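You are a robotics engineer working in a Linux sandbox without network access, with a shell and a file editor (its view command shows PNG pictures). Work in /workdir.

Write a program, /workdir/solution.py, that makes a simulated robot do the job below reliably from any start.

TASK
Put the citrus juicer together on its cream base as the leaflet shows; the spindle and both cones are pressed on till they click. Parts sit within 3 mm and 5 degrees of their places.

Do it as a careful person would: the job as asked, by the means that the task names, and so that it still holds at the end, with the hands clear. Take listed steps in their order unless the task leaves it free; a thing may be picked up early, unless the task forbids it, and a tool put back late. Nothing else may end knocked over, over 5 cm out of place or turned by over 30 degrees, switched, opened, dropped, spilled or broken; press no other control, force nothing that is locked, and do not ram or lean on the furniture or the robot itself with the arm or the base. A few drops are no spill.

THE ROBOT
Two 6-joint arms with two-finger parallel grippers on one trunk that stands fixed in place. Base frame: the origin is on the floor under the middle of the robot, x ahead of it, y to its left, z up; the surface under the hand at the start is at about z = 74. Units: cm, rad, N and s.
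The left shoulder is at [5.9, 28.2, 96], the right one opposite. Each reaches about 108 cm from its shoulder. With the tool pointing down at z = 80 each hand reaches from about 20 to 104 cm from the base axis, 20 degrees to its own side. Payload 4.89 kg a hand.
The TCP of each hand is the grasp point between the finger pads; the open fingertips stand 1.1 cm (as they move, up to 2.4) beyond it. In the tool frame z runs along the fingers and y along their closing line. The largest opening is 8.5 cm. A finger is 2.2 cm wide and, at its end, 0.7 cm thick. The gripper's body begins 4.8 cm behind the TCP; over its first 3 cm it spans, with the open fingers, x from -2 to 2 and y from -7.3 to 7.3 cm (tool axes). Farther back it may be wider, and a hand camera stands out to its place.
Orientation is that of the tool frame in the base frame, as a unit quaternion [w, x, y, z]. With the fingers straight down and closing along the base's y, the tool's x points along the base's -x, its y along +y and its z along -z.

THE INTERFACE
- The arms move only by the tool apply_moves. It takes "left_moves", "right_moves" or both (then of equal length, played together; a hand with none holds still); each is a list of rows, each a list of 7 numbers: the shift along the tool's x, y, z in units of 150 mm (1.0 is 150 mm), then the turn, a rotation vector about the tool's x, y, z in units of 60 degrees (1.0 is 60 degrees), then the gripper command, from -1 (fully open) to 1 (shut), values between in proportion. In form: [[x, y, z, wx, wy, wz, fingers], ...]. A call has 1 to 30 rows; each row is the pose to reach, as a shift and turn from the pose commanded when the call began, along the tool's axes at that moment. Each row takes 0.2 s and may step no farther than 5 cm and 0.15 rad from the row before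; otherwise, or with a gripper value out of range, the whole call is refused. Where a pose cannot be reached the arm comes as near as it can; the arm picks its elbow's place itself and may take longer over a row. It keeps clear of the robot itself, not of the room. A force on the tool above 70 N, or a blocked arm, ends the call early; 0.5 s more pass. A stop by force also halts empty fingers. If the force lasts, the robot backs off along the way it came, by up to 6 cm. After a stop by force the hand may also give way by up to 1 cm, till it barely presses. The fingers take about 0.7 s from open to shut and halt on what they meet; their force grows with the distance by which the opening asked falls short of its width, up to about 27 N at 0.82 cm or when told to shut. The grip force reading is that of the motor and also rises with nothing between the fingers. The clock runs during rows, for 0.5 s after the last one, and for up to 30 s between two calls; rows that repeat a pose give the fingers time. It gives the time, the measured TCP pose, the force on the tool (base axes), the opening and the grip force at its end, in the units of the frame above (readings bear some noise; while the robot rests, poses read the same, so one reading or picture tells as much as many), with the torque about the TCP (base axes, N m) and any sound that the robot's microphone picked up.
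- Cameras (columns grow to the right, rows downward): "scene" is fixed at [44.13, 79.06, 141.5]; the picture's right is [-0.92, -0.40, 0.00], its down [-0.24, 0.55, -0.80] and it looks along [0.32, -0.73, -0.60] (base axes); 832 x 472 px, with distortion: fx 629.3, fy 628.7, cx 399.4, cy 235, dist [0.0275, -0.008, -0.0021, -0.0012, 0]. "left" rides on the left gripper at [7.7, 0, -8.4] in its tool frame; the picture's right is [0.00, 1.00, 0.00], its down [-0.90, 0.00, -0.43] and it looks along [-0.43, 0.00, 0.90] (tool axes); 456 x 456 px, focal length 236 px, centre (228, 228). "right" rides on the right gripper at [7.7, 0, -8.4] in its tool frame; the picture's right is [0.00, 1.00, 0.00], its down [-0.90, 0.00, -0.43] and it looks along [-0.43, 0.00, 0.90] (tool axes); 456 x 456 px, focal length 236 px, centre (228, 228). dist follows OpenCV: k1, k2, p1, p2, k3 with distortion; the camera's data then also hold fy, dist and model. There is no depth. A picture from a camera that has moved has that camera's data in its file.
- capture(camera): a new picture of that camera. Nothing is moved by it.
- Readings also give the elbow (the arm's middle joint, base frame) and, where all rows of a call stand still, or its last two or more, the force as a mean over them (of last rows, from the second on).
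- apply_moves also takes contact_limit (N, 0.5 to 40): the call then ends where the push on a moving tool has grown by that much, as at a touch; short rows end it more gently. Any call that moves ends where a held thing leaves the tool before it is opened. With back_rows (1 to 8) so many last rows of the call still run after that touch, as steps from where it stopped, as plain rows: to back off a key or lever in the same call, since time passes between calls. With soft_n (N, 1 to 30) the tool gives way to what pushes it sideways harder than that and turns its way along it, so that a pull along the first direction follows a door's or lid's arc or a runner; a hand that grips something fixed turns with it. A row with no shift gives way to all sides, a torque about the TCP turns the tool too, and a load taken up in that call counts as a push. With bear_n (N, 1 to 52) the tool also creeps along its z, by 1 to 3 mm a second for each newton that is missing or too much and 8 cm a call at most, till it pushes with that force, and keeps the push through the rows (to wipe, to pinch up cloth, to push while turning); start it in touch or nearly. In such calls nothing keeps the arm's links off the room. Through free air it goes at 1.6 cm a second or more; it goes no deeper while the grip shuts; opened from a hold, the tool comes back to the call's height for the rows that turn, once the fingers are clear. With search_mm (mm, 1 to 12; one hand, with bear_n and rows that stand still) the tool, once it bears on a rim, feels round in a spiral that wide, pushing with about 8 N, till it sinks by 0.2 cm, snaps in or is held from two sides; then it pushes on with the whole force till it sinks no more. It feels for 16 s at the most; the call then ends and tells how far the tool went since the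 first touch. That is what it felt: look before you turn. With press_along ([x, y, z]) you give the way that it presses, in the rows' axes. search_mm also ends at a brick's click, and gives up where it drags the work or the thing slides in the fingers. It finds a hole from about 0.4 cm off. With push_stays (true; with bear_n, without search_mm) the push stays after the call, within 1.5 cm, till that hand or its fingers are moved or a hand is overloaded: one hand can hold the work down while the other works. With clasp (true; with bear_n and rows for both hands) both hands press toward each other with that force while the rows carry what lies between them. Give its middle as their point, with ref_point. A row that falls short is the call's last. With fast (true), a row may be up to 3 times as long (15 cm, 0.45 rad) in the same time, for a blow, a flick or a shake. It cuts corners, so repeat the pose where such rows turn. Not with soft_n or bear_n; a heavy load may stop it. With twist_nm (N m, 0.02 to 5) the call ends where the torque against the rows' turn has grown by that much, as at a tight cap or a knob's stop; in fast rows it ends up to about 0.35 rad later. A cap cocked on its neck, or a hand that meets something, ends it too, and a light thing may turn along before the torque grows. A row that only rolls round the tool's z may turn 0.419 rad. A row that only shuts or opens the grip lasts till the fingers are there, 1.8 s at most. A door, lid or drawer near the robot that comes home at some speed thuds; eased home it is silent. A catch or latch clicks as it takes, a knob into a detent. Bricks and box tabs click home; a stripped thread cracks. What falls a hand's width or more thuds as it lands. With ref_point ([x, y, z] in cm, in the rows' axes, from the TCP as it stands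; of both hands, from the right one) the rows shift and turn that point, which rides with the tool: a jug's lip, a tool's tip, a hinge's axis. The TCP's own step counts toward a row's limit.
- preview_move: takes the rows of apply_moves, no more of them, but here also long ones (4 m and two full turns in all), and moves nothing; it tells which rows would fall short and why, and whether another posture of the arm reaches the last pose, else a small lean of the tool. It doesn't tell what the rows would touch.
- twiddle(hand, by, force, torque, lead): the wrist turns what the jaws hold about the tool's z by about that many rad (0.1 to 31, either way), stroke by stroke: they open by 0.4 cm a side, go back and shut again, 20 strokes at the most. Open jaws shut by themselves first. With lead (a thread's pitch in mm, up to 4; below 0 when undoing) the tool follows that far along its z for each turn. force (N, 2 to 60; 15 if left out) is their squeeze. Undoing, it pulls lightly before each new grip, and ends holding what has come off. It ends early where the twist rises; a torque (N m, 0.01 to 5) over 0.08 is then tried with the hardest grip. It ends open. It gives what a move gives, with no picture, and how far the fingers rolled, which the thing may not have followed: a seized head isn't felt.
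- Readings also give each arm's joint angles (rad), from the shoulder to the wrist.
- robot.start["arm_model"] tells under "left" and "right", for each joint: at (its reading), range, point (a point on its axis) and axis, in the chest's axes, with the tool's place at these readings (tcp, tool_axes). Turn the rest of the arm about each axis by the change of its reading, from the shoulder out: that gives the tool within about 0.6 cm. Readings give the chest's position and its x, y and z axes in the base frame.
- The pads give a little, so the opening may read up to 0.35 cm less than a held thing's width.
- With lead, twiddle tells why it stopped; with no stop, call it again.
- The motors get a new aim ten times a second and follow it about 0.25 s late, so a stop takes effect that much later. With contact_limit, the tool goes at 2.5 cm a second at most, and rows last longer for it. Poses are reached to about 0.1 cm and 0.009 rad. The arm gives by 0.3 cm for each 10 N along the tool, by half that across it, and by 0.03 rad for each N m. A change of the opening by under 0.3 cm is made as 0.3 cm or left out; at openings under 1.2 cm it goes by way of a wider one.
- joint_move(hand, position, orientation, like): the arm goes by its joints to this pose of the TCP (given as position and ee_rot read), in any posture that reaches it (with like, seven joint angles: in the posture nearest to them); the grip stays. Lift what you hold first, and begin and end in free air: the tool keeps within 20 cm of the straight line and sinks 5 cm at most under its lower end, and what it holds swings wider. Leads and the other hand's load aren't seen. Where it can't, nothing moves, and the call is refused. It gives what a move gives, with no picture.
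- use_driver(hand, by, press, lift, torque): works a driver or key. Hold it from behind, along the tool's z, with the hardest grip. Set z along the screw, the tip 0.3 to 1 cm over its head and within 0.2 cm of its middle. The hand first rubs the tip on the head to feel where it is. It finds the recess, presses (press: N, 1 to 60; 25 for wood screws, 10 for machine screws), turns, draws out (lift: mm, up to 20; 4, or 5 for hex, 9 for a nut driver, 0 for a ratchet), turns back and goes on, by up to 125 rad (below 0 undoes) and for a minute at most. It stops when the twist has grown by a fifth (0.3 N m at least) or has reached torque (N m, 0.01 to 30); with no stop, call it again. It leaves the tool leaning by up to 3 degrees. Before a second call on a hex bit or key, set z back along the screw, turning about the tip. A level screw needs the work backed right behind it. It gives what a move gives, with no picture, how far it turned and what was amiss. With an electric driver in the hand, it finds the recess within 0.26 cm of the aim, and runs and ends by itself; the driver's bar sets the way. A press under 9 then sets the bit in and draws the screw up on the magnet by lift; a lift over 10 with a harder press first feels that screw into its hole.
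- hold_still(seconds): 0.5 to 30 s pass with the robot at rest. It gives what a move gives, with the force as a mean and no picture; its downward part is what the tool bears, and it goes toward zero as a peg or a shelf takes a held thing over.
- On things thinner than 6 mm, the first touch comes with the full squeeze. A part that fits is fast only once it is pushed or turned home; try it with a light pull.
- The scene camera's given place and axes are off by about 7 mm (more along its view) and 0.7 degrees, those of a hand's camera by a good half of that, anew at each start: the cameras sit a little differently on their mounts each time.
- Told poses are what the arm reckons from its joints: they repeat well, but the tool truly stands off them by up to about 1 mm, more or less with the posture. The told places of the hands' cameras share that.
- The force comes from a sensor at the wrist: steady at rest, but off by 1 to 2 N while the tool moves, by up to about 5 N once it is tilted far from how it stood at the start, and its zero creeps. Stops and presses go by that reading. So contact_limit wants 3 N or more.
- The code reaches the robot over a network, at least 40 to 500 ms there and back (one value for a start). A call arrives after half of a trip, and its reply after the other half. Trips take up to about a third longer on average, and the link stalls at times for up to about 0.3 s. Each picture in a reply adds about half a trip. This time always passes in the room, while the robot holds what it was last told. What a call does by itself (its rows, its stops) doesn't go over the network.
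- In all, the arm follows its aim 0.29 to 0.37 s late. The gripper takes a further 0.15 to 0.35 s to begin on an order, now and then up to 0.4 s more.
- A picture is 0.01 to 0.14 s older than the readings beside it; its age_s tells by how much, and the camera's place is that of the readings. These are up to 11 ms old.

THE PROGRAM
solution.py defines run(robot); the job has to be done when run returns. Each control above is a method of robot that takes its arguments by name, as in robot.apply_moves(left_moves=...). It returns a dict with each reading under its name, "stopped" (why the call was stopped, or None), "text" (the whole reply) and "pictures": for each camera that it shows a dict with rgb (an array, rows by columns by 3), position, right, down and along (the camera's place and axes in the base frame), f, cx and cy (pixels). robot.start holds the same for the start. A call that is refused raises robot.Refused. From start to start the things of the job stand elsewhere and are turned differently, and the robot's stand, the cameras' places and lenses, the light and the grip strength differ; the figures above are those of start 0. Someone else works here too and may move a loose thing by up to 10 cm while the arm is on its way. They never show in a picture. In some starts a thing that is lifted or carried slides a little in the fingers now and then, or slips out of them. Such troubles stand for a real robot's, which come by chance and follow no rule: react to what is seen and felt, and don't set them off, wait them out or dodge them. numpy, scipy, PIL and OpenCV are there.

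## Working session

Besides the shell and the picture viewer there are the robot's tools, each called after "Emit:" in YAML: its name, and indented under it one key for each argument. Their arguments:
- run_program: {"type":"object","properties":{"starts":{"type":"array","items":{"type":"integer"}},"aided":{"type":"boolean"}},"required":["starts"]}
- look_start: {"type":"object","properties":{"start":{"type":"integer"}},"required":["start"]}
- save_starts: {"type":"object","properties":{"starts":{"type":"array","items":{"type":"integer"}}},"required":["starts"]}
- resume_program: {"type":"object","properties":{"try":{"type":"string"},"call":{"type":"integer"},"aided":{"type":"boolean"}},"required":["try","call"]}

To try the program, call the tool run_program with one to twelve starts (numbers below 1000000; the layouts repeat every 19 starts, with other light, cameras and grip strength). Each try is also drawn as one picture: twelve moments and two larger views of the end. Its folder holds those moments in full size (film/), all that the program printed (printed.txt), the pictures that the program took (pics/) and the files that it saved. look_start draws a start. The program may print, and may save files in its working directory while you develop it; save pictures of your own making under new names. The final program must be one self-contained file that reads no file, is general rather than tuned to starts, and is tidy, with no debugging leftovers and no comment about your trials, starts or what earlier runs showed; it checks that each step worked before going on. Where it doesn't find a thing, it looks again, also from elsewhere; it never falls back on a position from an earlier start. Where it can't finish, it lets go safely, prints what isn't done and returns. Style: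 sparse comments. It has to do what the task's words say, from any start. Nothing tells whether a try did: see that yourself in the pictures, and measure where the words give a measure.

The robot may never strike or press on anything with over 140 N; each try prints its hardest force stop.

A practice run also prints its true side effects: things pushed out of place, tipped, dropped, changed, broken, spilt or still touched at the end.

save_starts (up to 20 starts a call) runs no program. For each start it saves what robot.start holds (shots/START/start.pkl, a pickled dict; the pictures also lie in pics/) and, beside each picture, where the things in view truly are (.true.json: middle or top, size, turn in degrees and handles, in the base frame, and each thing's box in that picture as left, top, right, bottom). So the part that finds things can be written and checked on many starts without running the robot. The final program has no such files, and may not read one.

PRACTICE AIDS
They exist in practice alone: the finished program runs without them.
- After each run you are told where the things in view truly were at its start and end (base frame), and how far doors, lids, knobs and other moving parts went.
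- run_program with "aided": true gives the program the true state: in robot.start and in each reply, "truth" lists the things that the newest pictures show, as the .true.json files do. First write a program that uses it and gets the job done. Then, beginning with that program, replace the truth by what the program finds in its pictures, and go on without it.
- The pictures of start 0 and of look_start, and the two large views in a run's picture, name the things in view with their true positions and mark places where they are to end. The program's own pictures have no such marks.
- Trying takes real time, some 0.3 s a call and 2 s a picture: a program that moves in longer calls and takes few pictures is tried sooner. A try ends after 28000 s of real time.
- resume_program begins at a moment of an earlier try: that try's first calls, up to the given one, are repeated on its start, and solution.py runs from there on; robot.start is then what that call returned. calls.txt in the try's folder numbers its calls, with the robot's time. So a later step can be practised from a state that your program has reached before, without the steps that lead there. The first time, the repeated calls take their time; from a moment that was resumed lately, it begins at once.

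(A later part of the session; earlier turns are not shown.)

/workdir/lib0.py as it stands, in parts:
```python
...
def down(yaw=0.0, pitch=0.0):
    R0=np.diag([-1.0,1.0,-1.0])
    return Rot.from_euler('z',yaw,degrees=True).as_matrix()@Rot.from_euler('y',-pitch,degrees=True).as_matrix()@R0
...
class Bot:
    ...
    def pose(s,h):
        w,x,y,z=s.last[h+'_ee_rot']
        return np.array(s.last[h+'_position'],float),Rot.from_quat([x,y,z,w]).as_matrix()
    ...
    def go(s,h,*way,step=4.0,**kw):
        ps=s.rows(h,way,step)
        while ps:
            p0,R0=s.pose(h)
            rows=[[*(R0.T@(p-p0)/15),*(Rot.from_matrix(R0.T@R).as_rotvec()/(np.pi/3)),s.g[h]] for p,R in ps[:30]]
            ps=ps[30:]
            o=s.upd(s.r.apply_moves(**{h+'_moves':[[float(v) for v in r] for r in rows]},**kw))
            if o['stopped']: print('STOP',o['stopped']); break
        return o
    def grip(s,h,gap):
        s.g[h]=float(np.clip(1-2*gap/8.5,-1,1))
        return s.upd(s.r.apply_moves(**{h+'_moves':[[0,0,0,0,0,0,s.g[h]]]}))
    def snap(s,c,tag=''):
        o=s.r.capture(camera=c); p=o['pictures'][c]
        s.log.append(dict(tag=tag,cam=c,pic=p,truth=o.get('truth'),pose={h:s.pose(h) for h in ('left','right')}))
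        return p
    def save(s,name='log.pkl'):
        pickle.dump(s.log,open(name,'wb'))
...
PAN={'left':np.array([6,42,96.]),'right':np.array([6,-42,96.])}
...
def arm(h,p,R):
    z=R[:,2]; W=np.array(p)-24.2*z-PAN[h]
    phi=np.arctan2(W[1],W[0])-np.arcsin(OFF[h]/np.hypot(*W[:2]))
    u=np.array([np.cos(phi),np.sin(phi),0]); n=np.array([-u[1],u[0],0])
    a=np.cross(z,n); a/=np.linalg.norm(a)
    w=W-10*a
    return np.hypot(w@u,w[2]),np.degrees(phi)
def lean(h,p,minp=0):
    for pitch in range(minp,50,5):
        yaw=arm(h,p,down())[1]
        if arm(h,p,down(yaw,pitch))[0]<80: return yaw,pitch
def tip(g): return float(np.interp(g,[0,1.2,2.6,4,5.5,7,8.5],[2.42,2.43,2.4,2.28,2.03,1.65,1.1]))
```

View /workdir/tmp/m.png

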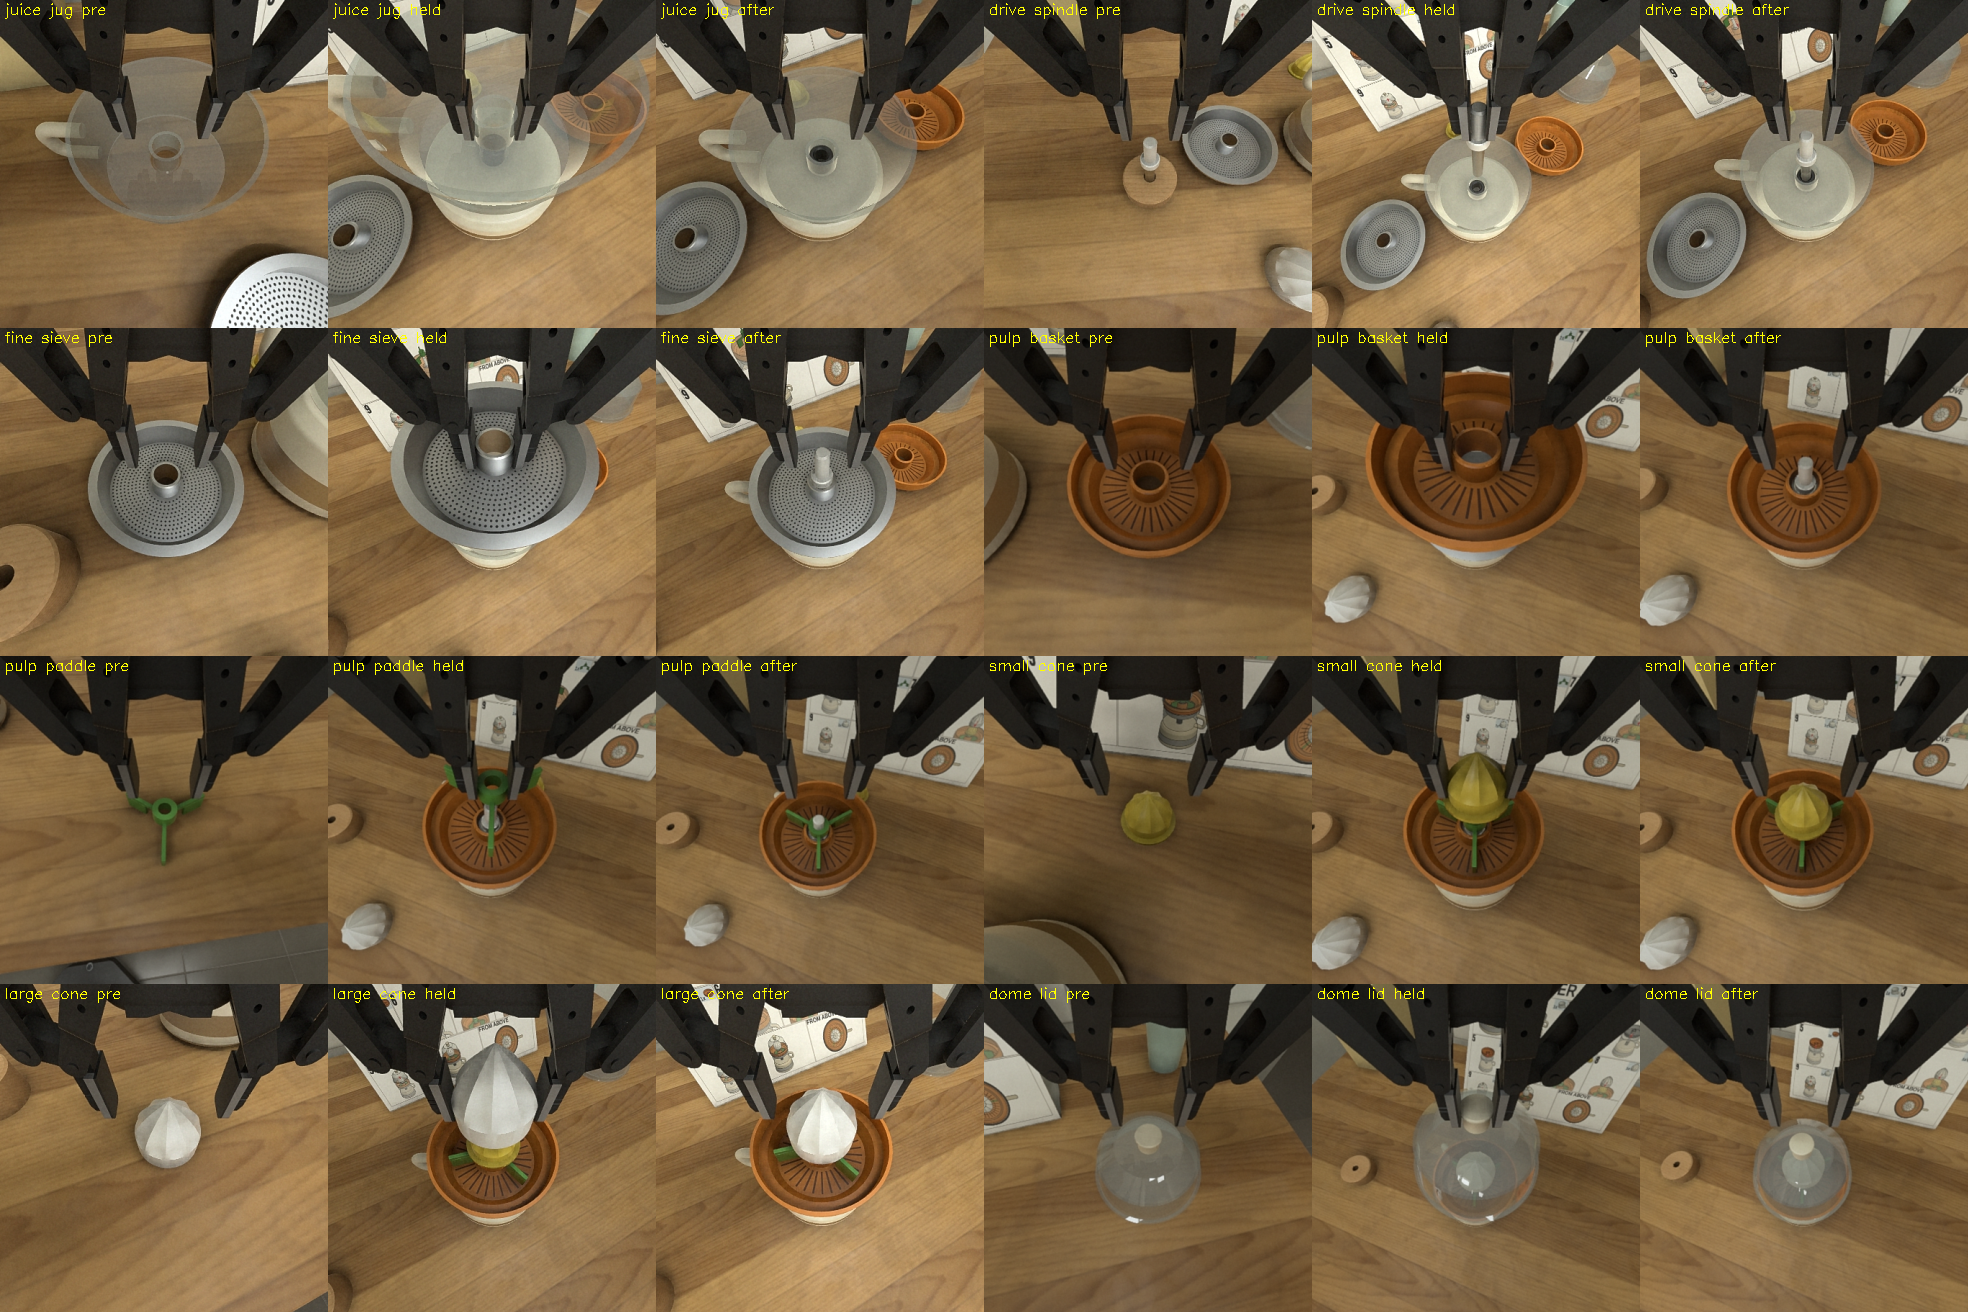

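```bash
cd /workdir; cat > exp.py <<'E'
G={'juice jug':(1.0,3.0),'drive spindle':(8.0,1.2),'fine sieve':(0.7,2.6),'pulp basket':(0.7,3.2),'pulp paddle':(2.4,2.4),
   'small cone':(0.5,4.4),'large cone':(0.4,5.6),'dome lid':(8.6,2.4)}
TOP={'juice jug':83.2,'drive spindle':85.6,'fine sieve':92.0,'pulp basket':92.0,'pulp paddle':90.2,'small cone':92.0,'large cone':94,'dome lid':96.2}
class Spy:
    def __init__(s,r): s.r=r; s.start=r.start; s.calls=[]; s.T={}; s.note(r.start,'start')
    def note(s,o,n):
        for t in o.get('truth',[]): s.T[t['name']]=t
        s.calls.append((n,{k:v for k,v in o.items() if k!='pictures'}))
    def __getattr__(s,n):
        def f(**k):
            o=getattr(s.r,n)(**k); s.note(o,n); return o
        return f
def run(robot):
    robot=Spy(robot); b=Bot(robot)
    try: job(robot,b)
    finally:
        b.save(); pickle.dump(robot.calls,open('calls.pkl','wb'))
def axis(t):
    cc=np.array(t['centre']); a=np.radians(t['yaw'])
    if t['name']=='juice jug': cc[:2]-=2.2*np.array([np.cos(a),np.sin(a)])
    if t['name']=='pulp paddle': cc[:2]-=1.1*np.array([np.cos(a),np.sin(a)])
    return cc
def job(robot,b):
    T=robot.T
    def extra(o): return [l[:60] for l in o['text'].split('\n') if not l.startswith(('t:','left_','right_','chest','left j','right j'))]
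    park={'left':([45,52,106],down(10)),'right':([45,-52,106],down(-10))}
    b.go('right',park['right'])
    for h,sg,ref in(('left',1,'fine sieve'),('right',-1,'pulp basket')):
        for p,yaw,pitch in (([66,36*sg,112],0,8),([68,6*sg,112],0,8),([84,14*sg,108],-20*sg,15)):
            b.go(h,(p,down(yaw,pitch))); b.snap(h,'survey')
        c=axis(T[ref]); y0=arm(h,c+[0,0,20],down())[1]
        for dy,z in ((0,100),(-70,88),(0,88),(70,88),(140,88),(140,100)):
            R=down(y0+dy*sg,0)
            b.go(h,([c[0],c[1],z],R)); b.snap(h,'cal '+ref)
        b.go(h,([c[0],c[1],104],down(y0)),park[h])
    last='left'
    for n in ['juice jug','drive spindle','fine sieve','pulp basket','pulp paddle','small cone','large cone','dome lid']:
      for attempt in range(3):
        b.snap('scene','overview')
        B=np.array(T['juicer base']['centre'])
        zt,w=G[n]; cc=axis(T[n]); foot=T[n]['foot_top_z'][0]; zt+=foot
        if T[n]['tilt']>10 or foot<73: print('lost',T[n]); break
        h='left' if cc[1]+0.5*(cc[1]-B[1])>0 else 'right'
        if h!=last: b.go(last,park[last]); last=h
        yaw,pitch=lean(h,np.array([cc[0],cc[1],zt+10]))
        yaw2,pitch2=lean(h,np.array([B[0],B[1],TOP[n]+1+zt+2.3-foot]))
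        pitch=max(pitch,pitch2)
        R=down(yaw,pitch); R2=down(yaw2,pitch)
        p=np.array([cc[0],cc[1],zt+1.1*np.sin(np.radians(pitch))+0.8])-R[:,2]*(tip(w)-0.8)
        print('=====',n,h,p.round(1),round(yaw),pitch)
        b.grip(h,min(8.5,w+1.8))
        d=p-PAN[h]; d[2]=0; d/=np.linalg.norm(d)
        b.go(h,(np.array([p[0],p[1],100])-d*(5 if pitch else 0),R))
        b.go(h,(p+[0,0,9],R)); b.snap(h,n+' high')
        if np.linalg.norm(axis(T[n])-cc)>0.3: print('moved',cc,axis(T[n])); b.go(h,(np.array([p[0],p[1],100])-d*5,R)); continue
        b.go(h,(p+[0,0,4.5],R)); b.snap(h,n+' pre')
        if np.linalg.norm(axis(T[n])-cc)>0.3: print('moved late',cc,axis(T[n])); b.go(h,(np.array([p[0],p[1],100])-d*5,R)); continue
        o=b.go(h,(p,R),contact_limit=5)
        o=b.grip(h,0); print('gap',o[h+'_finger_gap'],o[h+'_gripper_force'],o[h+'_ft_force'])
        b.snap(h,n+' grasp')
        p,R=b.pose(h)
        rel=R.T@(np.array([cc[0],cc[1],foot])-p)
        q=np.array([B[0],B[1],TOP[n]+1])-R2@rel
        ok=True
        for way in ((p+[0,0,5],R),(np.array([p[0],p[1],q[2]])-d*(3 if pitch else 0),R),(q,R2),(q,R2)):
            o=b.go(h,way)
            if extra(o): print(extra(o))
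            if o[h+'_finger_gap']<w-0.6: ok=False; break
        b.snap(h,n+' held')
        if not ok:
            b.snap('scene',n+' dropped'); print('DROPPED',b.pose(h)[0],T[n]); b.go(h,(np.array([p[0],p[1],100])-d*5,R)); continue
        err=np.array(T['juicer base']['centre'])-axis(T[n]); err[2]=0
        if np.linalg.norm(err)>0.2 or T[n]['tilt']: print('SLID',err,T[n])
        if np.linalg.norm(err)>0.2: q=q+err; b.go(h,(q,R2))
        o=b.go(h,(q-[0,0,12],R2),contact_limit=4,step=1.0)
        print('touch foot',(b.pose(h)[0]+R2@rel).round(2),T[n]['foot_top_z'],T[n]['tilt'])
        b.snap(h,n+' touch')
        if n in('drive spindle','small cone','large cone'):
            p,R=b.pose(h)
            o=b.go(h,(p-[0,0,1.3],R),step=0.15); print('  press',o[h+'_ft_force'],extra(o),T[n]['foot_top_z'])
            b.go(h,(b.pose(h)[0]+[0,0,0.5],R))
        o=b.grip(h,min(8.5,w+1.2))
        p,R=b.pose(h)
        b.go(h,(p+[0,0,5],R)); b.snap(h,n+' after')
        print('after',(axis(T[n])-T['juicer base']['centre'])[:2].round(2),T[n]['foot_top_z'],T[n]['tilt'])
        b.go(h,([p[0]-3,p[1],max(101,p[2]+5)],R))
        break
    b.go(last,park[last])
E
sed -i "s/if o\['stopped'\]: print('STOP',o\['stopped'\]); break/if o['stopped']:\n                if 'as much as was asked' not in o['stopped']: print('STOP',o['stopped'])\n                break/" lib0.py
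cat lib0.py exp.py > solution.py
```

```text
(no output)
```

Emit:
run_program:
  starts: [19,20,21,23,24,25,26,27]
  aided: true

```text
start 19: the program ran to its end; ended at 345 s after 238 calls; force stops 0; side effects: cj lid on the floor; picture: runs/008_start19/film.png
truly, at the start (base frame, cm): juicer base middle [76.0, 5.0, 78.6], turned -90.0 degrees; juice jug middle [87.1, 27.2, 77.2], turned -86.0 degrees; fine sieve middle [67.4, 24.4, 75.2], turned -112.0 degrees; pulp basket middle [78.0, -12.5, 75.7], turned -69.0 degrees; pulp paddle middle [66.9, -31.0, 75.6], turned 151.0 degrees; dome lid middle [88.5, -30.8, 79.0], turned -174.0 degrees; drive spindle middle [72.1, 40.1, 80.0], turned -83.0 degrees; small cone middle [50.1, -17.5, 75.8], turned 115.0 degrees; large cone middle [89.9, 3.3, 76.8], turned 24.0 degrees; spindle block middle [72.1, 40.1, 75.7], turned -83.0 degrees
truly, at the end (base frame, cm): juicer base middle [75.8, 4.0, 78.6], turned -84.0 degrees; juice jug middle [76.5, 1.9, 84.2], turned -72.0 degrees; pulp basket middle [77.3, 4.3, 89.7], turned -61.0 degrees; dome lid middle [28.9, -31.4, 5.0], turned 66.0 degrees; small cone middle [63.2, 8.2, 75.9], turned -107.0 degrees
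.2, 0.9]
touch foot [76.01  4.99 81.  ] [81.0, 87.5] 0
after [-0.07 -0.07] [81.0, 87.5] 0
===== drive spindle left [72.1 40.1 85. ] 10 0
gap 1.2 42.6 [-0.5, 0.2, -0.1]
SLID [ 1.3 -3.   0. ] {'name': 'drive spindle', 'centre': [75.0, 5.2, 92.0], 'size': [2.0, 2.0, 10.9], 'yaw': -123.0, 'tilt': 19, 'foot_top_z': [86.5, 97.6]}
touch foot [77.29  1.96 85.89] [86.4, 96.8] 34
  press [-1.5, 6.5, 19.8] [] [86.2, 96.6]
after [10.6 23.1] [73.2, 76.6] 87
===== fine sieve left [67.4 24.4 77.1] -4 0
gap 2.8 42.8 [-0.2, -0.1, 0.1]
touch foot [75.78  3.87 85.47] [85.5, 88.0] 0
after [ 0.  -0.1] [85.5, 88.0] 0
===== pulp basket right [ 78.  -12.5  77. ] 12 0
gap 3.56 42.0 [-0.1, 1.1, 0.2]
touch foot [75.87  3.88 86.27] [86.3, 89.7] 0
after [0.1 0. ] [86.3, 89.7] 0
===== pulp paddle right [ 67.9 -31.5  78.8] -3 0
gap 2.36 42.8 [-0.2, 0.6, 0.7]
SLID [-0.09932991  0.03838945  0.        ] {'name': 'pulp paddle', 'centre': [74.8, 3.9, 92.8], 'size': [7.4, 8.5, 3.3], 'yaw': 178.0, 'tilt': 1, 'foot_top_z': [91.1, 94.5]}
touch foot [75.78  3.86 86.89] [86.9, 90.3] 0
after [-0.   -0.14] [86.9, 90.2] 0
===== small cone right [ 50.1 -17.5  76.7] 13 0
gap 4.36 42.3 [-0.1, 0.9, -0.2]
touch foot [75.79  3.87 90.21] [90.2, 93.9] 0
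  press [-3.5, -1.1, 23.3] [] [90.2, 93.9]
after [0.1 0. ] [90.2, 93.9] 0
===== large cone left [89.7  3.4 76.6] -16 10
gap 0.0 33.0 [-2.6, 1.1, 12.1]
STOP stopped in row 2 (left hand): the held thing left the tool; the commanded pose is now the measured one
['stopped in row 2 (left hand): the held thing left the tool; ']
DROPPED [89.78  3.42 86.14] {'name': 'large cone', 'centre': [90.2, 3.1, 76.8], 'size': [5.6, 5.6, 5.6], 'yaw': 18.0, 'tilt': 0, 'foot_top_z': [74.0, 79.5]}
===== large cone left [90.   3.2 76.6] -16 10
gap 0.0 33.1 [-4.0, 0.2, 15.3]
STOP stopped in row 2 (left hand): the held thing left the tool; the commanded pose is now the measured one
['stopped in row 2 (left hand): the held thing left the tool; ']
DROPPED [90.09  3.23 85.96] {'name': 'large cone', 'centre': [90.5, 2.9, 76.8], 'size': [5.6, 5.6, 5.6], 'yaw': 15.0, 'tilt': 0, 'foot_top_z': [74.0, 79.5]}
===== large cone left [90.3  3.  76.6] -16 10
gap 0.0 34.4 [0.4, -0.2, 7.7]
DROPPED [90.29  2.92 86.48] {'name': 'large cone', 'centre': [90.7, 2.8, 76.8], 'size': [5.6, 5.6, 5.6], 'yaw': 14.0, 'tilt': 0, 'foot_top_z': [74.0, 79.5]}
===== dome lid right [ 88.4 -30.8  85.1] -2 5
gap 2.52 42.5 [-0.4, 0.1, 0.3]
touch foot [75.79  3.99 91.35] [91.3, 101.4] 0
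after [-46.9 -35.4] [0.0, 10.0] 0

start 20: the program ran to its end; ended at 291 s after 238 calls; force stops 0; side effects: none; picture: runs/008_start20/film.png
truly, at the start (base frame, cm): juicer base middle [76.2, 11.5, 78.6], turned -89.0 degrees; juice jug middle [91.3, 42.2, 77.2], turned 82.0 degrees; fine sieve middle [73.9, 30.1, 75.2], turned -90.0 degrees; pulp basket middle [59.5, -6.1, 75.7], turned -99.0 degrees; pulp paddle middle [72.6, -34.6, 75.6], turned 16.0 degrees; dome lid middle [91.2, -11.5, 79.0], turned 27.0 degrees; drive spindle middle [59.4, 36.8, 80.0], turned -58.0 degrees; small cone middle [85.7, 25.7, 75.8], turned -22.0 degrees; large cone middle [93.2, 8.6, 76.8], turned -85.0 degrees; spindle block middle [59.4, 36.8, 75.7], turned -58.0 degrees
truly, at the end (base frame, cm): juicer base middle [76.2, 11.5, 78.6], turned -89.0 degrees; juice jug middle [76.6, 13.6, 84.2], turned 77.0 degrees; fine sieve middle [76.0, 11.5, 87.1], turned -102.0 degrees; pulp basket middle [75.8, 11.5, 88.4], turned -91.0 degrees; pulp paddle middle [76.8, 12.3, 89.0], turned 50.0 degrees; dome lid middle [76.4, 11.5, 94.7], turned 44.0 degrees; small cone middle [75.9, 11.5, 92.4], turned -34.0 degrees; large cone middle [93.9, 8.9, 76.8], turned -79.0 degrees; spindle block middle [59.4, 36.8, 75.7], turned -58.0 degrees
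7.4] 8 0
gap 3.16 39.5 [0.9, 0.2, 0.4]
touch foot [76.24 11.53 82.91] [82.8, 89.5] 0
after [ 0.03 -0.02] [81.0, 87.5] 0
===== drive spindle left [59.4 36.8 85. ] 9 0
gap 1.21 40.0 [0.4, -0.4, -0.2]
SLID [ 1.5 -0.4  0. ] {'name': 'drive spindle', 'centre': [74.7, 11.9, 92.4], 'size': [2.0, 2.0, 10.9], 'yaw': -75.0, 'tilt': 30, 'foot_top_z': [87.0, 97.8]}
touch foot [77.66 11.14 81.62] [82.0, 92.8] 31
  press [-5.8, 1.9, 6.6] [] [81.3, 91.9]
after [-0.3  0.1] [82.6, 86.9] 82
===== fine sieve left [73.9 30.1 77.1] 1 0
gap 2.73 40.0 [0.1, 0.2, 0.0]
touch foot [76.17 11.41 86.01] [85.9, 88.5] 0
after [-0.1  0.1] [85.4, 88.9] 3
===== pulp basket right [59.4 -6.1 77.1] 22 5
gap 3.47 40.1 [-0.4, 0.0, 0.2]
SLID [0. 0. 0.] {'name': 'pulp basket', 'centre': [76.2, 11.5, 94.0], 'size': [13.6, 13.6, 3.4], 'yaw': -91.0, 'tilt': 1, 'foot_top_z': [92.2, 95.9]}
touch foot [76.21 11.51 87.41] [86.6, 90.3] 1
after [-0.1  0. ] [86.2, 90.5] 3
===== pulp paddle right [ 71.4 -34.9  78.9] -6 5
gap 2.38 40.2 [-0.6, 0.3, 1.0]
touch foot [76.28 11.46 87.34] [87.3, 90.7] 0
after [0.09 0.06] [87.0, 90.9] 3
===== small cone left [85.7 25.7 76.7] -2 0
gap 4.37 40.0 [0.2, -0.4, -0.2]
touch foot [76.27 11.44 90.63] [90.6, 94.3] 0
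  press [-0.4, -0.9, 22.0] [] [90.4, 94.4]
after [-0.1  0.1] [90.4, 94.5] 3
===== large cone left [93.   8.6 76.6] -13 10
gap 0.0 30.1 [1.2, -0.2, 7.4]
STOP stopped in row 2 (left hand): the held thing left the tool; the commanded pose is now the measured one
['stopped in row 2 (left hand): the held thing left the tool; ']
DROPPED [92.89  8.71 86.53] {'name': 'large cone', 'centre': [93.4, 8.7, 76.8], 'size': [5.6, 5.6, 5.6], 'yaw': -84.0, 'tilt': 0, 'foot_top_z': [74.0, 79.5]}
===== large cone left [93.2  8.7 76.6] -13 10
gap 0.0 30.1 [-0.9, 0.6, 11.1]
STOP stopped in row 2 (left hand): the held thing left the tool; the commanded pose is now the measured one
['stopped in row 2 (left hand): the held thing left the tool; ']
DROPPED [93.07  8.79 86.21] {'name': 'large cone', 'centre': [93.5, 8.8, 76.8], 'size': [5.6, 5.6, 5.6], 'yaw': -82.0, 'tilt': 0, 'foot_top_z': [74.0, 79.5]}
===== large cone left [93.3  8.8 76.6] -12 10
gap 0.0 30.5 [-1.4, 0.1, 11.4]
DROPPED [93.3   8.82 86.23] {'name': 'large cone', 'centre': [93.9, 8.9, 76.8], 'size': [5.6, 5.6, 5.6], 'yaw': -79.0, 'tilt': 0, 'foot_top_z': [74.0, 79.5]}
===== dome lid right [ 90.8 -11.6  85.2] 11 15
gap 2.5 40.1 [-0.3, -0.6, 0.7]
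touch foot [76.25 11.5  90.93] [90.9, 101.0] 0
after [0.2 0. ] [89.3, 100.1] 2

start 21: the program ran to its end; ended at 285 s after 218 calls; force stops 0; side effects: none; picture: runs/008_start21/film.png
truly, at the start (base frame, cm): juicer base middle [71.1, -4.4, 78.6], turned -161.0 degrees; juice jug middle [88.2, 37.8, 77.2], turned 74.0 degrees; fine sieve middle [77.1, 17.3, 75.2], turned -95.0 degrees; pulp basket middle [54.7, -27.1, 75.7], turned 166.0 degrees; pulp paddle middle [75.0, -28.4, 75.6], turned -144.0 degrees; dome lid middle [91.0, -16.9, 79.0], turned -11.0 degrees; drive spindle middle [62.6, 19.9, 80.0], turned -93.0 degrees; small cone middle [93.0, 18.9, 75.8], turned 0.0 degrees; large cone middle [91.3, -0.5, 76.8], turned -149.0 degrees; spindle block middle [62.6, 19.9, 75.7], turned -93.0 degrees
truly, at the end (base frame, cm): juicer base middle [71.1, -4.4, 78.6], turned -161.0 degrees; juice jug middle [72.1, -2.5, 84.2], turned 61.0 degrees; fine sieve middle [71.2, -4.5, 87.1], turned -115.0 degrees; pulp basket middle [71.2, -4.4, 88.3], turned -178.0 degrees; pulp paddle middle [70.6, -5.3, 88.8], turned -127.0 degrees; dome lid middle [70.9, -4.3, 94.2], turned 0.0 degrees; large cone middle [70.9, -4.4, 93.6], turned -156.0 degrees
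===== juice jug left [87.6 35.7 77.4] 5 0
gap 3.13 26.8 [-1.0, 0.3, 1.9]
touch foot [71.1  -4.38 81.03] [81.0, 87.5] 0
after [-0.01 -0.1 ] [81.0, 87.5] 0
===== drive spindle left [62.6 19.9 85. ] -8 0
gap 1.21 26.2 [-0.4, 0.4, -0.1]
SLID [ 1.5 -0.7  0. ] {'name': 'drive spindle', 'centre': [69.6, -3.7, 92.3], 'size': [2.0, 2.0, 10.9], 'yaw': -118.0, 'tilt': 30, 'foot_top_z': [87.1, 97.6]}
touch foot [72.57 -5.15 81.84] [82.4, 92.8] 32
  press [-3.1, 1.8, 4.0] [] [81.6, 91.7]
after [-0.6  0.3] [82.8, 86.6] 82
===== fine sieve left [77.1 17.3 77.1] -9 0
gap 2.72 27.1 [-0.7, 0.0, 1.1]
touch foot [71.18 -4.44 85.84] [85.6, 88.6] 2
after [ 0.1 -0.1] [85.5, 88.7] 3
===== pulp basket right [ 54.7 -27.1  77. ] 2 0
gap 3.6 26.5 [0.1, 0.5, 0.6]
touch foot [71.13 -4.4  86.7 ] [86.5, 90.2] 1
after [0.  0.1] [86.2, 90.5] 3
===== pulp paddle right [ 75.9 -27.8  78.8] 1 0
gap 2.36 27.0 [0.6, 0.7, 2.2]
touch foot [71.19 -4.44 87.26] [87.1, 90.7] 1
after [0.13 0.  ] [87.0, 90.8] 3
===== small cone left [92.9 18.9 76.8] -6 5
gap 4.32 27.4 [-0.6, 0.0, 0.2]
SLID [-0.1  0.1  0. ] {'name': 'small cone', 'centre': [71.2, -4.5, 94.8], 'size': [5.2, 5.2, 3.7], 'yaw': -20.0, 'tilt': 1, 'foot_top_z': [92.9, 96.7]}
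touch foot [71.13 -4.47 90.55] [90.5, 94.3] 2
  press [-1.8, -1.1, 19.3] [] [90.3, 94.2]
after [ 0.1 -0.1] [90.4, 94.3] 3
===== large cone left [91.  -0.4 76.6] -18 15
gap 5.8 26.3 [-0.8, 0.0, 0.7]
touch foot [71.12 -4.47 90.94] [90.9, 96.5] 1
  press [-3.3, 0.0, 18.7] ['heard: snap'] [90.6, 96.4]
after [-0.1  0. ] [90.6, 96.5] 3
===== dome lid right [ 90.9 -16.9  85.1] 8 5
gap 2.57 26.5 [-0.7, -0.1, 1.6]
SLID [0. 0. 0.] {'name': 'dome lid', 'centre': [71.1, -4.4, 102.2], 'size': [14.5, 14.5, 10.0], 'yaw': 0.0, 'tilt': 1, 'foot_top_z': [97.2, 107.3]}
touch foot [71.16 -4.38 89.23] [89.1, 99.4] 1
after [-0.2  0.1] [88.8, 99.6] 3

start 23: the program ran to its end; ended at 317 s after 255 calls; force stops 0; side effects: none; picture: runs/008_start23/film.png
truly, at the start (base frame, cm): juicer base middle [72.6, -4.8, 78.6], turned -97.0 degrees; juice jug middle [86.9, 36.2, 77.2], turned 176.0 degrees; fine sieve middle [85.5, 14.2, 75.2], turned -20.0 degrees; pulp basket middle [77.6, -26.6, 75.7], turned -90.0 degrees; pulp paddle middle [71.2, -49.6, 75.6], turned -97.0 degrees; dome lid middle [96.3, -36.3, 79.0], turned -58.0 degrees; drive spindle middle [66.1, 16.1, 80.0], turned -66.0 degrees; small cone middle [64.6, -19.5, 75.8], turned 171.0 degrees; large cone middle [91.4, -6.0, 76.8], turned 176.0 degrees; spindle block middle [66.1, 16.1, 75.7], turned -66.0 degrees
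truly, at the end (base frame, cm): juicer base middle [72.3, -4.9, 78.6], turned -94.0 degrees; juice jug middle [70.2, -4.8, 84.2], turned 176.0 degrees; fine sieve middle [72.5, -5.0, 87.1], turned -33.0 degrees; pulp basket middle [72.4, -5.0, 88.3], turned -70.0 degrees; pulp paddle middle [72.5, -6.0, 88.9], turned -72.0 degrees; dome lid middle [72.0, -4.8, 94.2], turned -34.0 degrees; drive spindle middle [71.8, -4.5, 84.9], turned -119.0 degrees; small cone middle [72.1, -4.9, 92.3], turned 180.0 degrees; large cone middle [72.0, -4.9, 93.6], turned -179.0 degrees
ch foot [73.99 -5.93 80.89] [81.6, 91.8] 39
  press [-3.6, 2.7, 9.8] [] [81.1, 90.9]
after [-0.8  0.4] [81.1, 88.8] 61
===== fine sieve left [85.5 14.2 77.1] -10 0
gap 2.8 44.3 [0.1, 0.3, 0.7]
touch foot [72.42 -4.88 87.71] [87.0, 91.0] 6
after [ 0.3 -0.1] [85.5, 88.7] 3
===== pulp basket right [ 77.6 -26.6  77. ] 1 0
gap 3.47 43.7 [-0.7, -0.4, 0.0]
STOP stopped in row 2 (right hand): the held thing left the tool; the commanded pose is now the measured one
['stopped in row 2 (right hand): the held thing left the tool;']
DROPPED [ 77.56 -26.68  82.06] {'name': 'pulp basket', 'centre': [77.5, -26.2, 75.7], 'size': [13.6, 13.6, 3.4], 'yaw': -89.0, 'tilt': 0, 'foot_top_z': [74.0, 77.4]}
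===== pulp basket right [ 77.5 -26.2  77. ] 2 0
gap 3.47 44.0 [-0.1, -0.4, 0.1]
SLID [0. 0. 0.] {'name': 'pulp basket', 'centre': [72.3, -4.9, 94.7], 'size': [13.6, 13.6, 3.4], 'yaw': -71.0, 'tilt': 1, 'foot_top_z': [92.9, 96.5]}
touch foot [72.31 -4.9  88.31] [88.2, 91.8] 1
after [0.1 0.1] [86.2, 90.5] 3
===== pulp paddle right [ 71.3 -48.5  78.8] -18 0
gap 2.4 44.1 [-0.7, -0.5, 0.6]
STOP stopped in row 5 (right hand): the held thing left the tool; the commanded pose is now the measured one
['heard: thud', 'stopped in row 5 (right hand): the held thing left the tool;']
DROPPED [ 71.66 -32.48  96.  ] {'name': 'pulp paddle', 'centre': [70.5, -39.7, 75.6], 'size': [7.4, 8.5, 3.3], 'yaw': -100.0, 'tilt': 0, 'foot_top_z': [74.0, 77.3]}
===== pulp paddle right [ 70.7 -38.6  78.8] -9 0
gap 2.32 43.7 [-0.2, -0.8, 0.5]
SLID [-0.07839112  0.04806477  0.        ] {'name': 'pulp paddle', 'centre': [72.7, -6.0, 92.9], 'size': [7.4, 8.5, 3.3], 'yaw': -73.0, 'tilt': 1, 'foot_top_z': [91.2, 94.6]}
touch foot [72.3  -4.91 87.23] [87.2, 90.6] 1
after [-0.04 -0.05] [87.0, 90.8] 3
===== small cone right [ 64.6 -19.5  76.7] 9 0
moved late [ 64.6 -19.5  75.8] [ 69.6 -22.5  75.9]
===== small cone right [ 69.7 -22.6  76.7] 5 0
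gap 4.4 44.5 [-0.6, -0.5, -0.2]
touch foot [72.35 -4.94 90.52] [90.5, 94.2] 0
  press [-2.1, -2.6, 22.9] [] [90.4, 94.2]
after [0. 0.] [90.3, 94.3] 3
===== large cone right [91.2 -6.1 76.6] 14 10
gap 5.79 43.4 [-0.7, -0.1, -0.2]
touch foot [72.35 -4.89 90.91] [90.9, 96.5] 0
  press [-0.3, -1.9, 19.5] ['heard: snap'] [90.6, 96.4]
after [0.  0.1] [90.6, 96.5] 3
===== dome lid right [ 96.2 -36.3  85.1] -5 5
gap 2.48 44.6 [0.0, -1.2, -0.3]
['right hand out of reach, approached as far as the arm can: r']
touch foot [72.3  -4.97 89.25] [89.2, 99.3] 0
after [-0.3  0.1] [88.8, 99.6] 3

start 24: the program ran to its end; ended at 307 s after 216 calls; force stops 0; side effects: none; picture: runs/008_start24/film.png
truly, at the start (base frame, cm): juicer base middle [72.6, 5.1, 78.6], turned -87.0 degrees; juice jug middle [87.4, 44.3, 77.2], turned -85.0 degrees; fine sieve middle [82.6, 23.2, 75.2], turned -178.0 degrees; pulp basket middle [71.2, -12.8, 75.7], turned -87.0 degrees; pulp paddle middle [67.0, -38.3, 75.6], turned 40.0 degrees; dome lid middle [88.6, -27.8, 79.0], turned 102.0 degrees; drive spindle middle [64.7, 34.2, 80.0], turned -104.0 degrees; small cone middle [54.1, -20.3, 75.8], turned 44.0 degrees; large cone middle [88.9, -1.4, 76.8], turned -127.0 degrees; spindle block middle [64.7, 34.2, 75.7], turned -104.0 degrees
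truly, at the end (base frame, cm): juicer base middle [72.5, 5.1, 78.6], turned -87.0 degrees; juice jug middle [73.0, 2.9, 84.2], turned -77.0 degrees; fine sieve middle [72.6, 5.0, 87.1], turned 164.0 degrees; pulp basket middle [72.6, 5.1, 88.3], turned -72.0 degrees; dome lid middle [72.3, 5.3, 94.2], turned 128.0 degrees; drive spindle middle [71.8, 5.3, 84.9], turned -104.0 degrees; large cone middle [72.3, 5.1, 93.7], turned -122.0 degrees
===== juice jug left [87.2 46.5 77.4] 13 0
gap 3.13 29.8 [0.1, 0.4, 0.6]
touch foot [72.59  5.12 81.02] [81.0, 87.5] 0
after [-0.11  0.01] [81.0, 87.5] 0
===== drive spindle left [64.7 34.2 85. ] 6 0
gap 1.19 29.7 [0.2, 0.3, 0.0]
SLID [ 1.8 -0.4  0. ] {'name': 'drive spindle', 'centre': [70.7, 5.5, 92.3], 'size': [2.0, 2.0, 10.9], 'yaw': -139.0, 'tilt': 35, 'foot_top_z': [87.1, 97.6]}
touch foot [74.38  4.67 81.26] [81.8, 92.2] 37
  press [-2.2, 1.6, 4.4] [] [81.2, 91.1]
after [-0.6  0.2] [82.6, 86.8] 82
===== fine sieve left [82.6 23.2 77.1] -4 0
gap 2.75 29.6 [0.3, 0.3, 0.1]
touch foot [72.53  5.1  85.84] [85.5, 88.7] 3
after [ 0.  -0.1] [85.5, 88.7] 3
===== pulp basket right [ 71.2 -12.8  77. ] 13 0
gap 3.59 29.6 [0.0, -0.2, 0.4]
touch foot [72.5   5.08 86.67] [86.6, 90.1] 0
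after [-0.1  0. ] [86.2, 90.5] 3
===== pulp paddle right [ 66.2 -39.   78.8] -10 0
gap 2.4 30.0 [-0.4, -0.1, 0.3]
SLID [-0.03388591 -0.1326747   0.        ] {'name': 'pulp paddle', 'centre': [72.8, 6.3, 92.9], 'size': [7.4, 8.5, 3.3], 'yaw': 76.0, 'tilt': 1, 'foot_top_z': [91.2, 94.6]}
touch foot [72.56  5.18 87.28] [87.2, 90.7] 1
after [0.03 0.13] [87.0, 90.8] 3
===== small cone right [ 54.1 -20.3  76.7] 9 0
gap 4.32 30.0 [0.0, -0.1, 0.3]
touch foot [72.5   5.08 90.54] [90.4, 94.3] 2
  press [-0.2, -1.0, 18.9] [] [90.3, 94.3]
after [0. 0.] [90.4, 94.4] 3
===== large cone right [88.7 -1.5 76.6] 18 10
gap 5.72 29.4 [-0.6, -0.1, 0.6]
touch foot [72.6   5.14 90.94] [90.9, 96.6] 1
  press [0.0, -0.6, 16.9] [] [90.7, 96.5]
after [0. 0.] [90.8, 96.6] 2
===== dome lid right [ 88.6 -27.8  85. ] 0 0
gap 2.51 29.9 [-0.5, 0.6, 0.1]
touch foot [72.55  5.1  89.25] [89.2, 99.3] 0
after [-0.2  0.2] [88.7, 99.6] 3

start 25: the program ran to its end; ended at 304 s after 233 calls; force stops 0; side effects: none; picture: runs/008_start25/film.png
truly, at the start (base frame, cm): juicer base middle [72.2, -4.1, 78.6], turned -91.0 degrees; juice jug middle [92.1, 24.3, 77.2], turned 88.0 degrees; fine sieve middle [75.4, 16.9, 75.2], turned -88.0 degrees; pulp basket middle [77.2, -21.8, 75.7], turned -5.0 degrees; pulp paddle middle [68.2, -40.1, 75.6], turned 135.0 degrees; dome lid middle [86.6, -46.3, 79.0], turned -116.0 degrees; drive spindle middle [61.3, 13.7, 80.0], turned -90.0 degrees; small cone middle [91.4, -14.2, 75.8], turned 50.0 degrees; large cone middle [93.4, -0.2, 76.8], turned 11.0 degrees; spindle block middle [61.3, 13.7, 75.7], turned -90.0 degrees
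truly, at the end (base frame, cm): juicer base middle [72.2, -4.1, 78.6], turned -91.0 degrees; juice jug middle [72.3, -1.9, 84.2], turned 87.0 degrees; fine sieve middle [72.2, -4.0, 87.1], turned -107.0 degrees; pulp basket middle [72.1, -3.9, 88.3], turned 9.0 degrees; pulp paddle middle [71.2, -3.8, 88.8], turned 166.0 degrees; dome lid middle [72.0, -3.7, 94.2], turned -86.0 degrees; drive spindle middle [71.6, -3.7, 84.8], turned -118.0 degrees; large cone middle [72.0, -4.0, 93.6], turned 4.0 degrees
==== juice jug left [92.  22.1 77.4] -4 0
gap 3.08 32.5 [-0.2, 0.4, -0.1]
STOP stopped in row 2 (left hand): the held thing left the tool; the commanded pose is now the measured one
['stopped in row 2 (left hand): the held thing left the tool; ']
DROPPED [91.99 22.11 82.41] {'name': 'juice jug', 'centre': [92.5, 23.6, 77.2], 'size': [17.8, 13.4, 6.5], 'yaw': 91.0, 'tilt': 0, 'foot_top_z': [74.0, 80.5]}
===== juice jug left [92.5 21.4 77.4] -5 0
gap 3.13 32.7 [-0.2, 0.3, 0.1]
SLID [-0.04755568  0.06732377  0.        ] {'name': 'juice jug', 'centre': [73.0, -2.1, 87.5], 'size': [17.8, 13.4, 6.5], 'yaw': 70.0, 'tilt': 1, 'foot_top_z': [84.2, 90.9]}
touch foot [72.18 -4.13 81.04] [81.0, 87.6] 0
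after [ 0.01 -0.05] [81.0, 87.5] 0
===== drive spindle left [61.3 13.7 85. ] -15 0
gap 1.21 33.0 [-0.2, 0.3, 0.0]
SLID [ 1.4 -0.7  0. ] {'name': 'drive spindle', 'centre': [70.8, -3.4, 92.3], 'size': [2.0, 2.0, 10.9], 'yaw': -106.0, 'tilt': 32, 'foot_top_z': [87.1, 97.6]}
touch foot [73.58 -4.81 81.18] [81.7, 92.1] 34
  press [-2.2, 2.3, 5.0] [] [81.1, 91.0]
after [-0.8  0.5] [81.3, 88.6] 61
===== fine sieve left [75.4 16.9 77.1] -9 0
gap 2.81 32.7 [-0.4, 0.5, 0.5]
touch foot [72.17 -4.01 85.83] [85.5, 88.7] 3
after [0.  0.1] [85.5, 88.7] 3
===== pulp basket right [ 77.2 -21.8  77. ] 5 0
gap 3.6 32.9 [0.6, -0.4, 0.7]
SLID [0.1 0.  0. ] {'name': 'pulp basket', 'centre': [72.1, -4.1, 94.8], 'size': [13.6, 13.6, 3.4], 'yaw': 10.0, 'tilt': 1, 'foot_top_z': [93.0, 96.5]}
touch foot [72.23 -4.01 86.67] [86.6, 90.2] 1
after [-0.1  0.1] [86.2, 90.5] 3
===== pulp paddle right [ 69.  -40.9  78.8] -11 0
gap 2.31 33.1 [0.9, 0.1, 0.6]
touch foot [72.24 -4.16 87.27] [87.2, 90.6] 0
after [ 0.07 -0.15] [87.0, 90.7] 3
===== small cone right [ 91.4 -14.2  76.7] 9 0
gap 4.4 32.6 [0.3, -0.2, -0.2]
['right hand out of reach, approached as far as the arm can: r']
touch foot [72.2  -4.09 90.56] [90.6, 94.3] 0
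  press [-1.6, -0.4, 20.5] [] [90.4, 94.3]
after [0.  0.1] [90.4, 94.4] 3
===== large cone left [93.  -0.1 76.7] -18 20
gap 5.59 32.9 [1.0, 0.2, 0.6]
touch foot [72.28 -4.12 90.99] [91.0, 96.6] 0
  press [0.7, 0.1, 18.7] ['heard: snap'] [90.7, 96.4]
after [0.  0.1] [90.6, 96.6] 3
===== dome lid right [ 86.6 -46.3  85. ] -13 0
gap 2.52 32.4 [0.2, -0.4, 0.9]
SLID [ 0.1 -0.2  0. ] {'name': 'dome lid', 'centre': [72.1, -3.9, 102.3], 'size': [14.5, 14.5, 10.0], 'yaw': -86.0, 'tilt': 2, 'foot_top_z': [96.9, 107.7]}
touch foot [72.31 -4.3  89.27] [89.0, 99.7] 2
after [-0.2  0.4] [88.7, 99.7] 3

start 26: the program ran to its end; ended at 321 s after 233 calls; force stops 0; side effects: none; picture: runs/008_start26/film.png
truly, at the start (base frame, cm): juicer base middle [62.1, 0.2, 78.6], turned 87.0 degrees; juice jug middle [84.3, 34.5, 77.2], turned 92.0 degrees; fine sieve middle [67.2, 17.4, 75.2], turned -98.0 degrees; pulp basket middle [75.0, -17.1, 75.7], turned 11.0 degrees; pulp paddle middle [79.9, -35.0, 75.6], turned -150.0 degrees; dome lid middle [95.5, -32.5, 79.0], turned 92.0 degrees; drive spindle middle [58.6, 31.6, 80.0], turned -60.0 degrees; small cone middle [82.1, 8.2, 75.8], turned -139.0 degrees; large cone middle [88.1, -0.8, 76.8], turned -23.0 degrees; spindle block middle [58.6, 31.6, 75.7], turned -60.0 degrees
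truly, at the end (base frame, cm): juicer base middle [61.9, 0.1, 78.6], turned 90.0 degrees; juice jug middle [62.3, 2.2, 84.2], turned 80.0 degrees; pulp basket middle [61.9, 0.1, 88.0], turned 26.0 degrees; pulp paddle middle [61.4, -0.9, 88.5], turned -118.0 degrees; dome lid middle [61.9, -0.1, 93.9], turned 120.0 degrees; small cone middle [61.9, 0.1, 92.0], turned -180.0 degrees; large cone middle [61.9, 0.1, 93.3], turned -15.0 degrees; spindle block middle [58.6, 31.6, 75.7], turned -60.0 degrees
===== juice jug left [84.4 32.3 77.4] 3 0
gap 3.04 43.4 [-0.6, 0.0, 1.6]
touch foot [62.1   0.24 80.98] [81.0, 87.5] 0
after [0.04 0.02] [81.0, 87.5] 0
===== drive spindle left [58.6 31.6 85. ] 3 0
gap 1.2 43.5 [-0.1, -0.2, 0.4]
SLID [ 1.2 -3.   0. ] {'name': 'drive spindle', 'centre': [61.0, 0.6, 92.2], 'size': [2.0, 2.0, 10.9], 'yaw': -106.0, 'tilt': 19, 'foot_top_z': [86.7, 97.8]}
touch foot [63.29 -2.97 85.91] [86.5, 96.8] 34
  press [-2.7, 6.2, 22.4] [] [86.5, 96.6]
after [1.5 1.4] [80.7, 84.3] 95
===== fine sieve left [67.2 17.4 77.1] -10 0
gap 2.72 43.9 [-0.6, 0.1, 1.8]
SLID [0.1 0.1 0. ] {'name': 'fine sieve', 'centre': [61.8, 0.0, 94.3], 'size': [13.6, 13.6, 2.5], 'yaw': -114.0, 'tilt': 1, 'foot_top_z': [93.0, 95.6]}
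touch foot [6.191e+01 5.000e-02 8.549e+01] [85.5, 88.0] 0
after [-0.1 -0.1] [85.5, 88.0] 0
===== pulp basket right [ 75.  -17.1  77. ] 9 0
gap 3.48 43.9 [-0.6, 0.5, 0.0]
touch foot [61.92  0.12 86.67] [86.3, 89.7] 0
after [0. 0.] [86.3, 89.7] 0
===== pulp paddle right [ 80.9 -34.4  78.8] -5 0
gap 2.37 43.7 [-0.6, 0.3, 0.6]
SLID [-0.15        0.14737206  0.        ] {'name': 'pulp paddle', 'centre': [61.5, -1.0, 92.9], 'size': [7.4, 8.5, 3.3], 'yaw': -120.0, 'tilt': 0, 'foot_top_z': [91.2, 94.6]}
touch foot [61.73  0.29 86.89] [86.9, 90.2] 0
after [-0.05  0.05] [86.9, 90.2] 0
===== small cone left [82.1  8.2 76.7] -15 0
gap 4.32 43.7 [-0.2, -0.1, 0.7]
STOP stopped in row 2 (left hand): the held thing left the tool; the commanded pose is now the measured one
['stopped in row 2 (left hand): the held thing left the tool; ']
DROPPED [82.1   8.16 81.71] {'name': 'small cone', 'centre': [82.3, 8.4, 75.8], 'size': [5.2, 5.2, 3.7], 'yaw': -170.0, 'tilt': 0, 'foot_top_z': [74.0, 77.7]}
===== small cone left [82.3  8.4 76.7] -14 0
gap 4.32 43.6 [-0.3, 0.0, 0.2]
touch foot [6.195e+01 9.000e-02 9.018e+01] [90.2, 93.9] 0
  press [-1.4, 1.7, 25.8] [] [90.2, 93.9]
after [ 0.1 -0.1] [90.2, 93.9] 0
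===== large cone right [88.  -0.8 76.5] 18 5
gap 5.8 43.9 [-1.0, 0.0, -0.2]
touch foot [61.95  0.12 90.63] [90.6, 96.2] 0
  press [-2.9, -1.9, 23.6] ['heard: snap'] [90.5, 96.0]
after [0. 0.] [90.5, 96.1] 0
===== dome lid right [ 95.4 -32.5  85.1] -3 5
gap 2.48 44.5 [-0.4, 0.6, -0.3]
SLID [0. 0. 0.] {'name': 'dome lid', 'centre': [61.9, 0.1, 102.2], 'size': [14.5, 14.5, 10.0], 'yaw': 120.0, 'tilt': 1, 'foot_top_z': [97.1, 107.3]}
touch foot [61.94  0.   88.92] [88.9, 98.9] 0
after [ 0.  -0.2] [88.9, 98.9] 0

start 27: the program ran to its end; ended at 318 s after 219 calls; force stops 0; side effects: none; picture: runs/008_start27/film.png
truly, at the start (base frame, cm): juicer base middle [79.2, -1.9, 78.6], turned -78.0 degrees; juice jug middle [96.3, 21.7, 77.2], turned 80.0 degrees; fine sieve middle [80.5, 17.5, 75.2], turned -90.0 degrees; pulp basket middle [68.6, -24.4, 75.7], turned 30.0 degrees; pulp paddle middle [80.0, -43.1, 75.6], turned -52.0 degrees; dome lid middle [96.5, -27.9, 79.0], turned -89.0 degrees; drive spindle middle [66.5, 29.1, 80.0], turned -59.0 degrees; small cone middle [98.1, -13.8, 75.8], turned -59.0 degrees; large cone middle [59.9, 8.0, 76.8], turned 179.0 degrees; spindle block middle [66.5, 29.1, 75.7], turned -59.0 degrees
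truly, at the end (base frame, cm): juicer base middle [79.2, -1.9, 78.6], turned -78.0 degrees; juice jug middle [79.5, 0.2, 84.2], turned 81.0 degrees; pulp basket middle [79.2, -1.9, 88.3], turned 46.0 degrees; pulp paddle middle [80.1, -2.3, 88.9], turned -21.0 degrees; dome lid middle [78.9, -1.7, 94.2], turned -70.0 degrees; large cone middle [79.0, -1.8, 93.6], turned 178.0 degrees; spindle block middle [66.5, 29.1, 75.7], turned -59.0 degrees
===== juice jug left [95.6 19.6 77.5] -6 10
gap 3.07 32.4 [0.2, -0.6, 0.6]
touch foot [79.28 -1.92 81.01] [81.0, 87.5] 0
after [ 0.04 -0.08] [81.0, 87.5] 0
===== drive spindle left [66.5 29.1 85. ] 1 0
gap 1.22 32.6 [-0.5, 0.0, 0.3]
SLID [ 1.6 -0.6  0. ] {'name': 'drive spindle', 'centre': [77.6, -1.3, 92.2], 'size': [2.0, 2.0, 10.9], 'yaw': -85.0, 'tilt': 34, 'foot_top_z': [87.0, 97.5]}
touch foot [80.79 -2.49 81.32] [81.7, 92.2] 35
  press [-2.6, 2.0, 6.7] [] [81.1, 91.2]
after [-1.   0.1] [81.3, 88.6] 64
===== fine sieve left [80.5 17.5 77.1] -8 0
gap 2.75 32.9 [-0.2, 0.4, 0.5]
touch foot [79.21 -1.93 85.86] [85.6, 88.7] 2
after [0. 0.] [85.4, 88.8] 3
===== pulp basket right [ 68.6 -24.4  77. ] 4 0
gap 3.52 32.4 [-0.5, 0.3, 1.9]
touch foot [79.24 -1.88 86.71] [86.6, 90.2] 1
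after [-0.1  0. ] [86.2, 90.5] 3
===== pulp paddle right [ 79.3 -42.2  78.8] -11 0
gap 2.4 32.6 [0.2, -0.1, 0.7]
touch foot [79.21 -1.95 87.27] [87.2, 90.7] 1
after [ 0.07 -0.11] [87.0, 90.8] 3
===== small cone right [ 97.7 -13.9  76.9] 9 15
gap 4.35 32.9 [-0.7, -0.3, 1.0]
touch foot [79.17 -1.9  90.58] [90.6, 94.3] 0
  press [-0.8, -2.4, 20.8] [] [90.3, 94.3]
after [0.  0.1] [90.3, 94.4] 3
===== large cone left [59.9  8.  76.4] -20 0
gap 5.76 32.9 [-0.4, 0.6, 0.6]
touch foot [79.35 -1.9  91.01] [90.9, 96.6] 1
  press [-0.4, -0.2, 19.4] ['heard: snap'] [90.6, 96.4]
after [0. 0.] [90.7, 96.5] 3
===== dome lid right [ 96.2 -27.9  85.2] 0 10
gap 2.56 32.7 [-0.1, 0.5, 1.2]
touch foot [79.17 -1.89 89.25] [89.2, 99.3] 0
after [-0.3  0.2] [88.7, 99.6] 3
```

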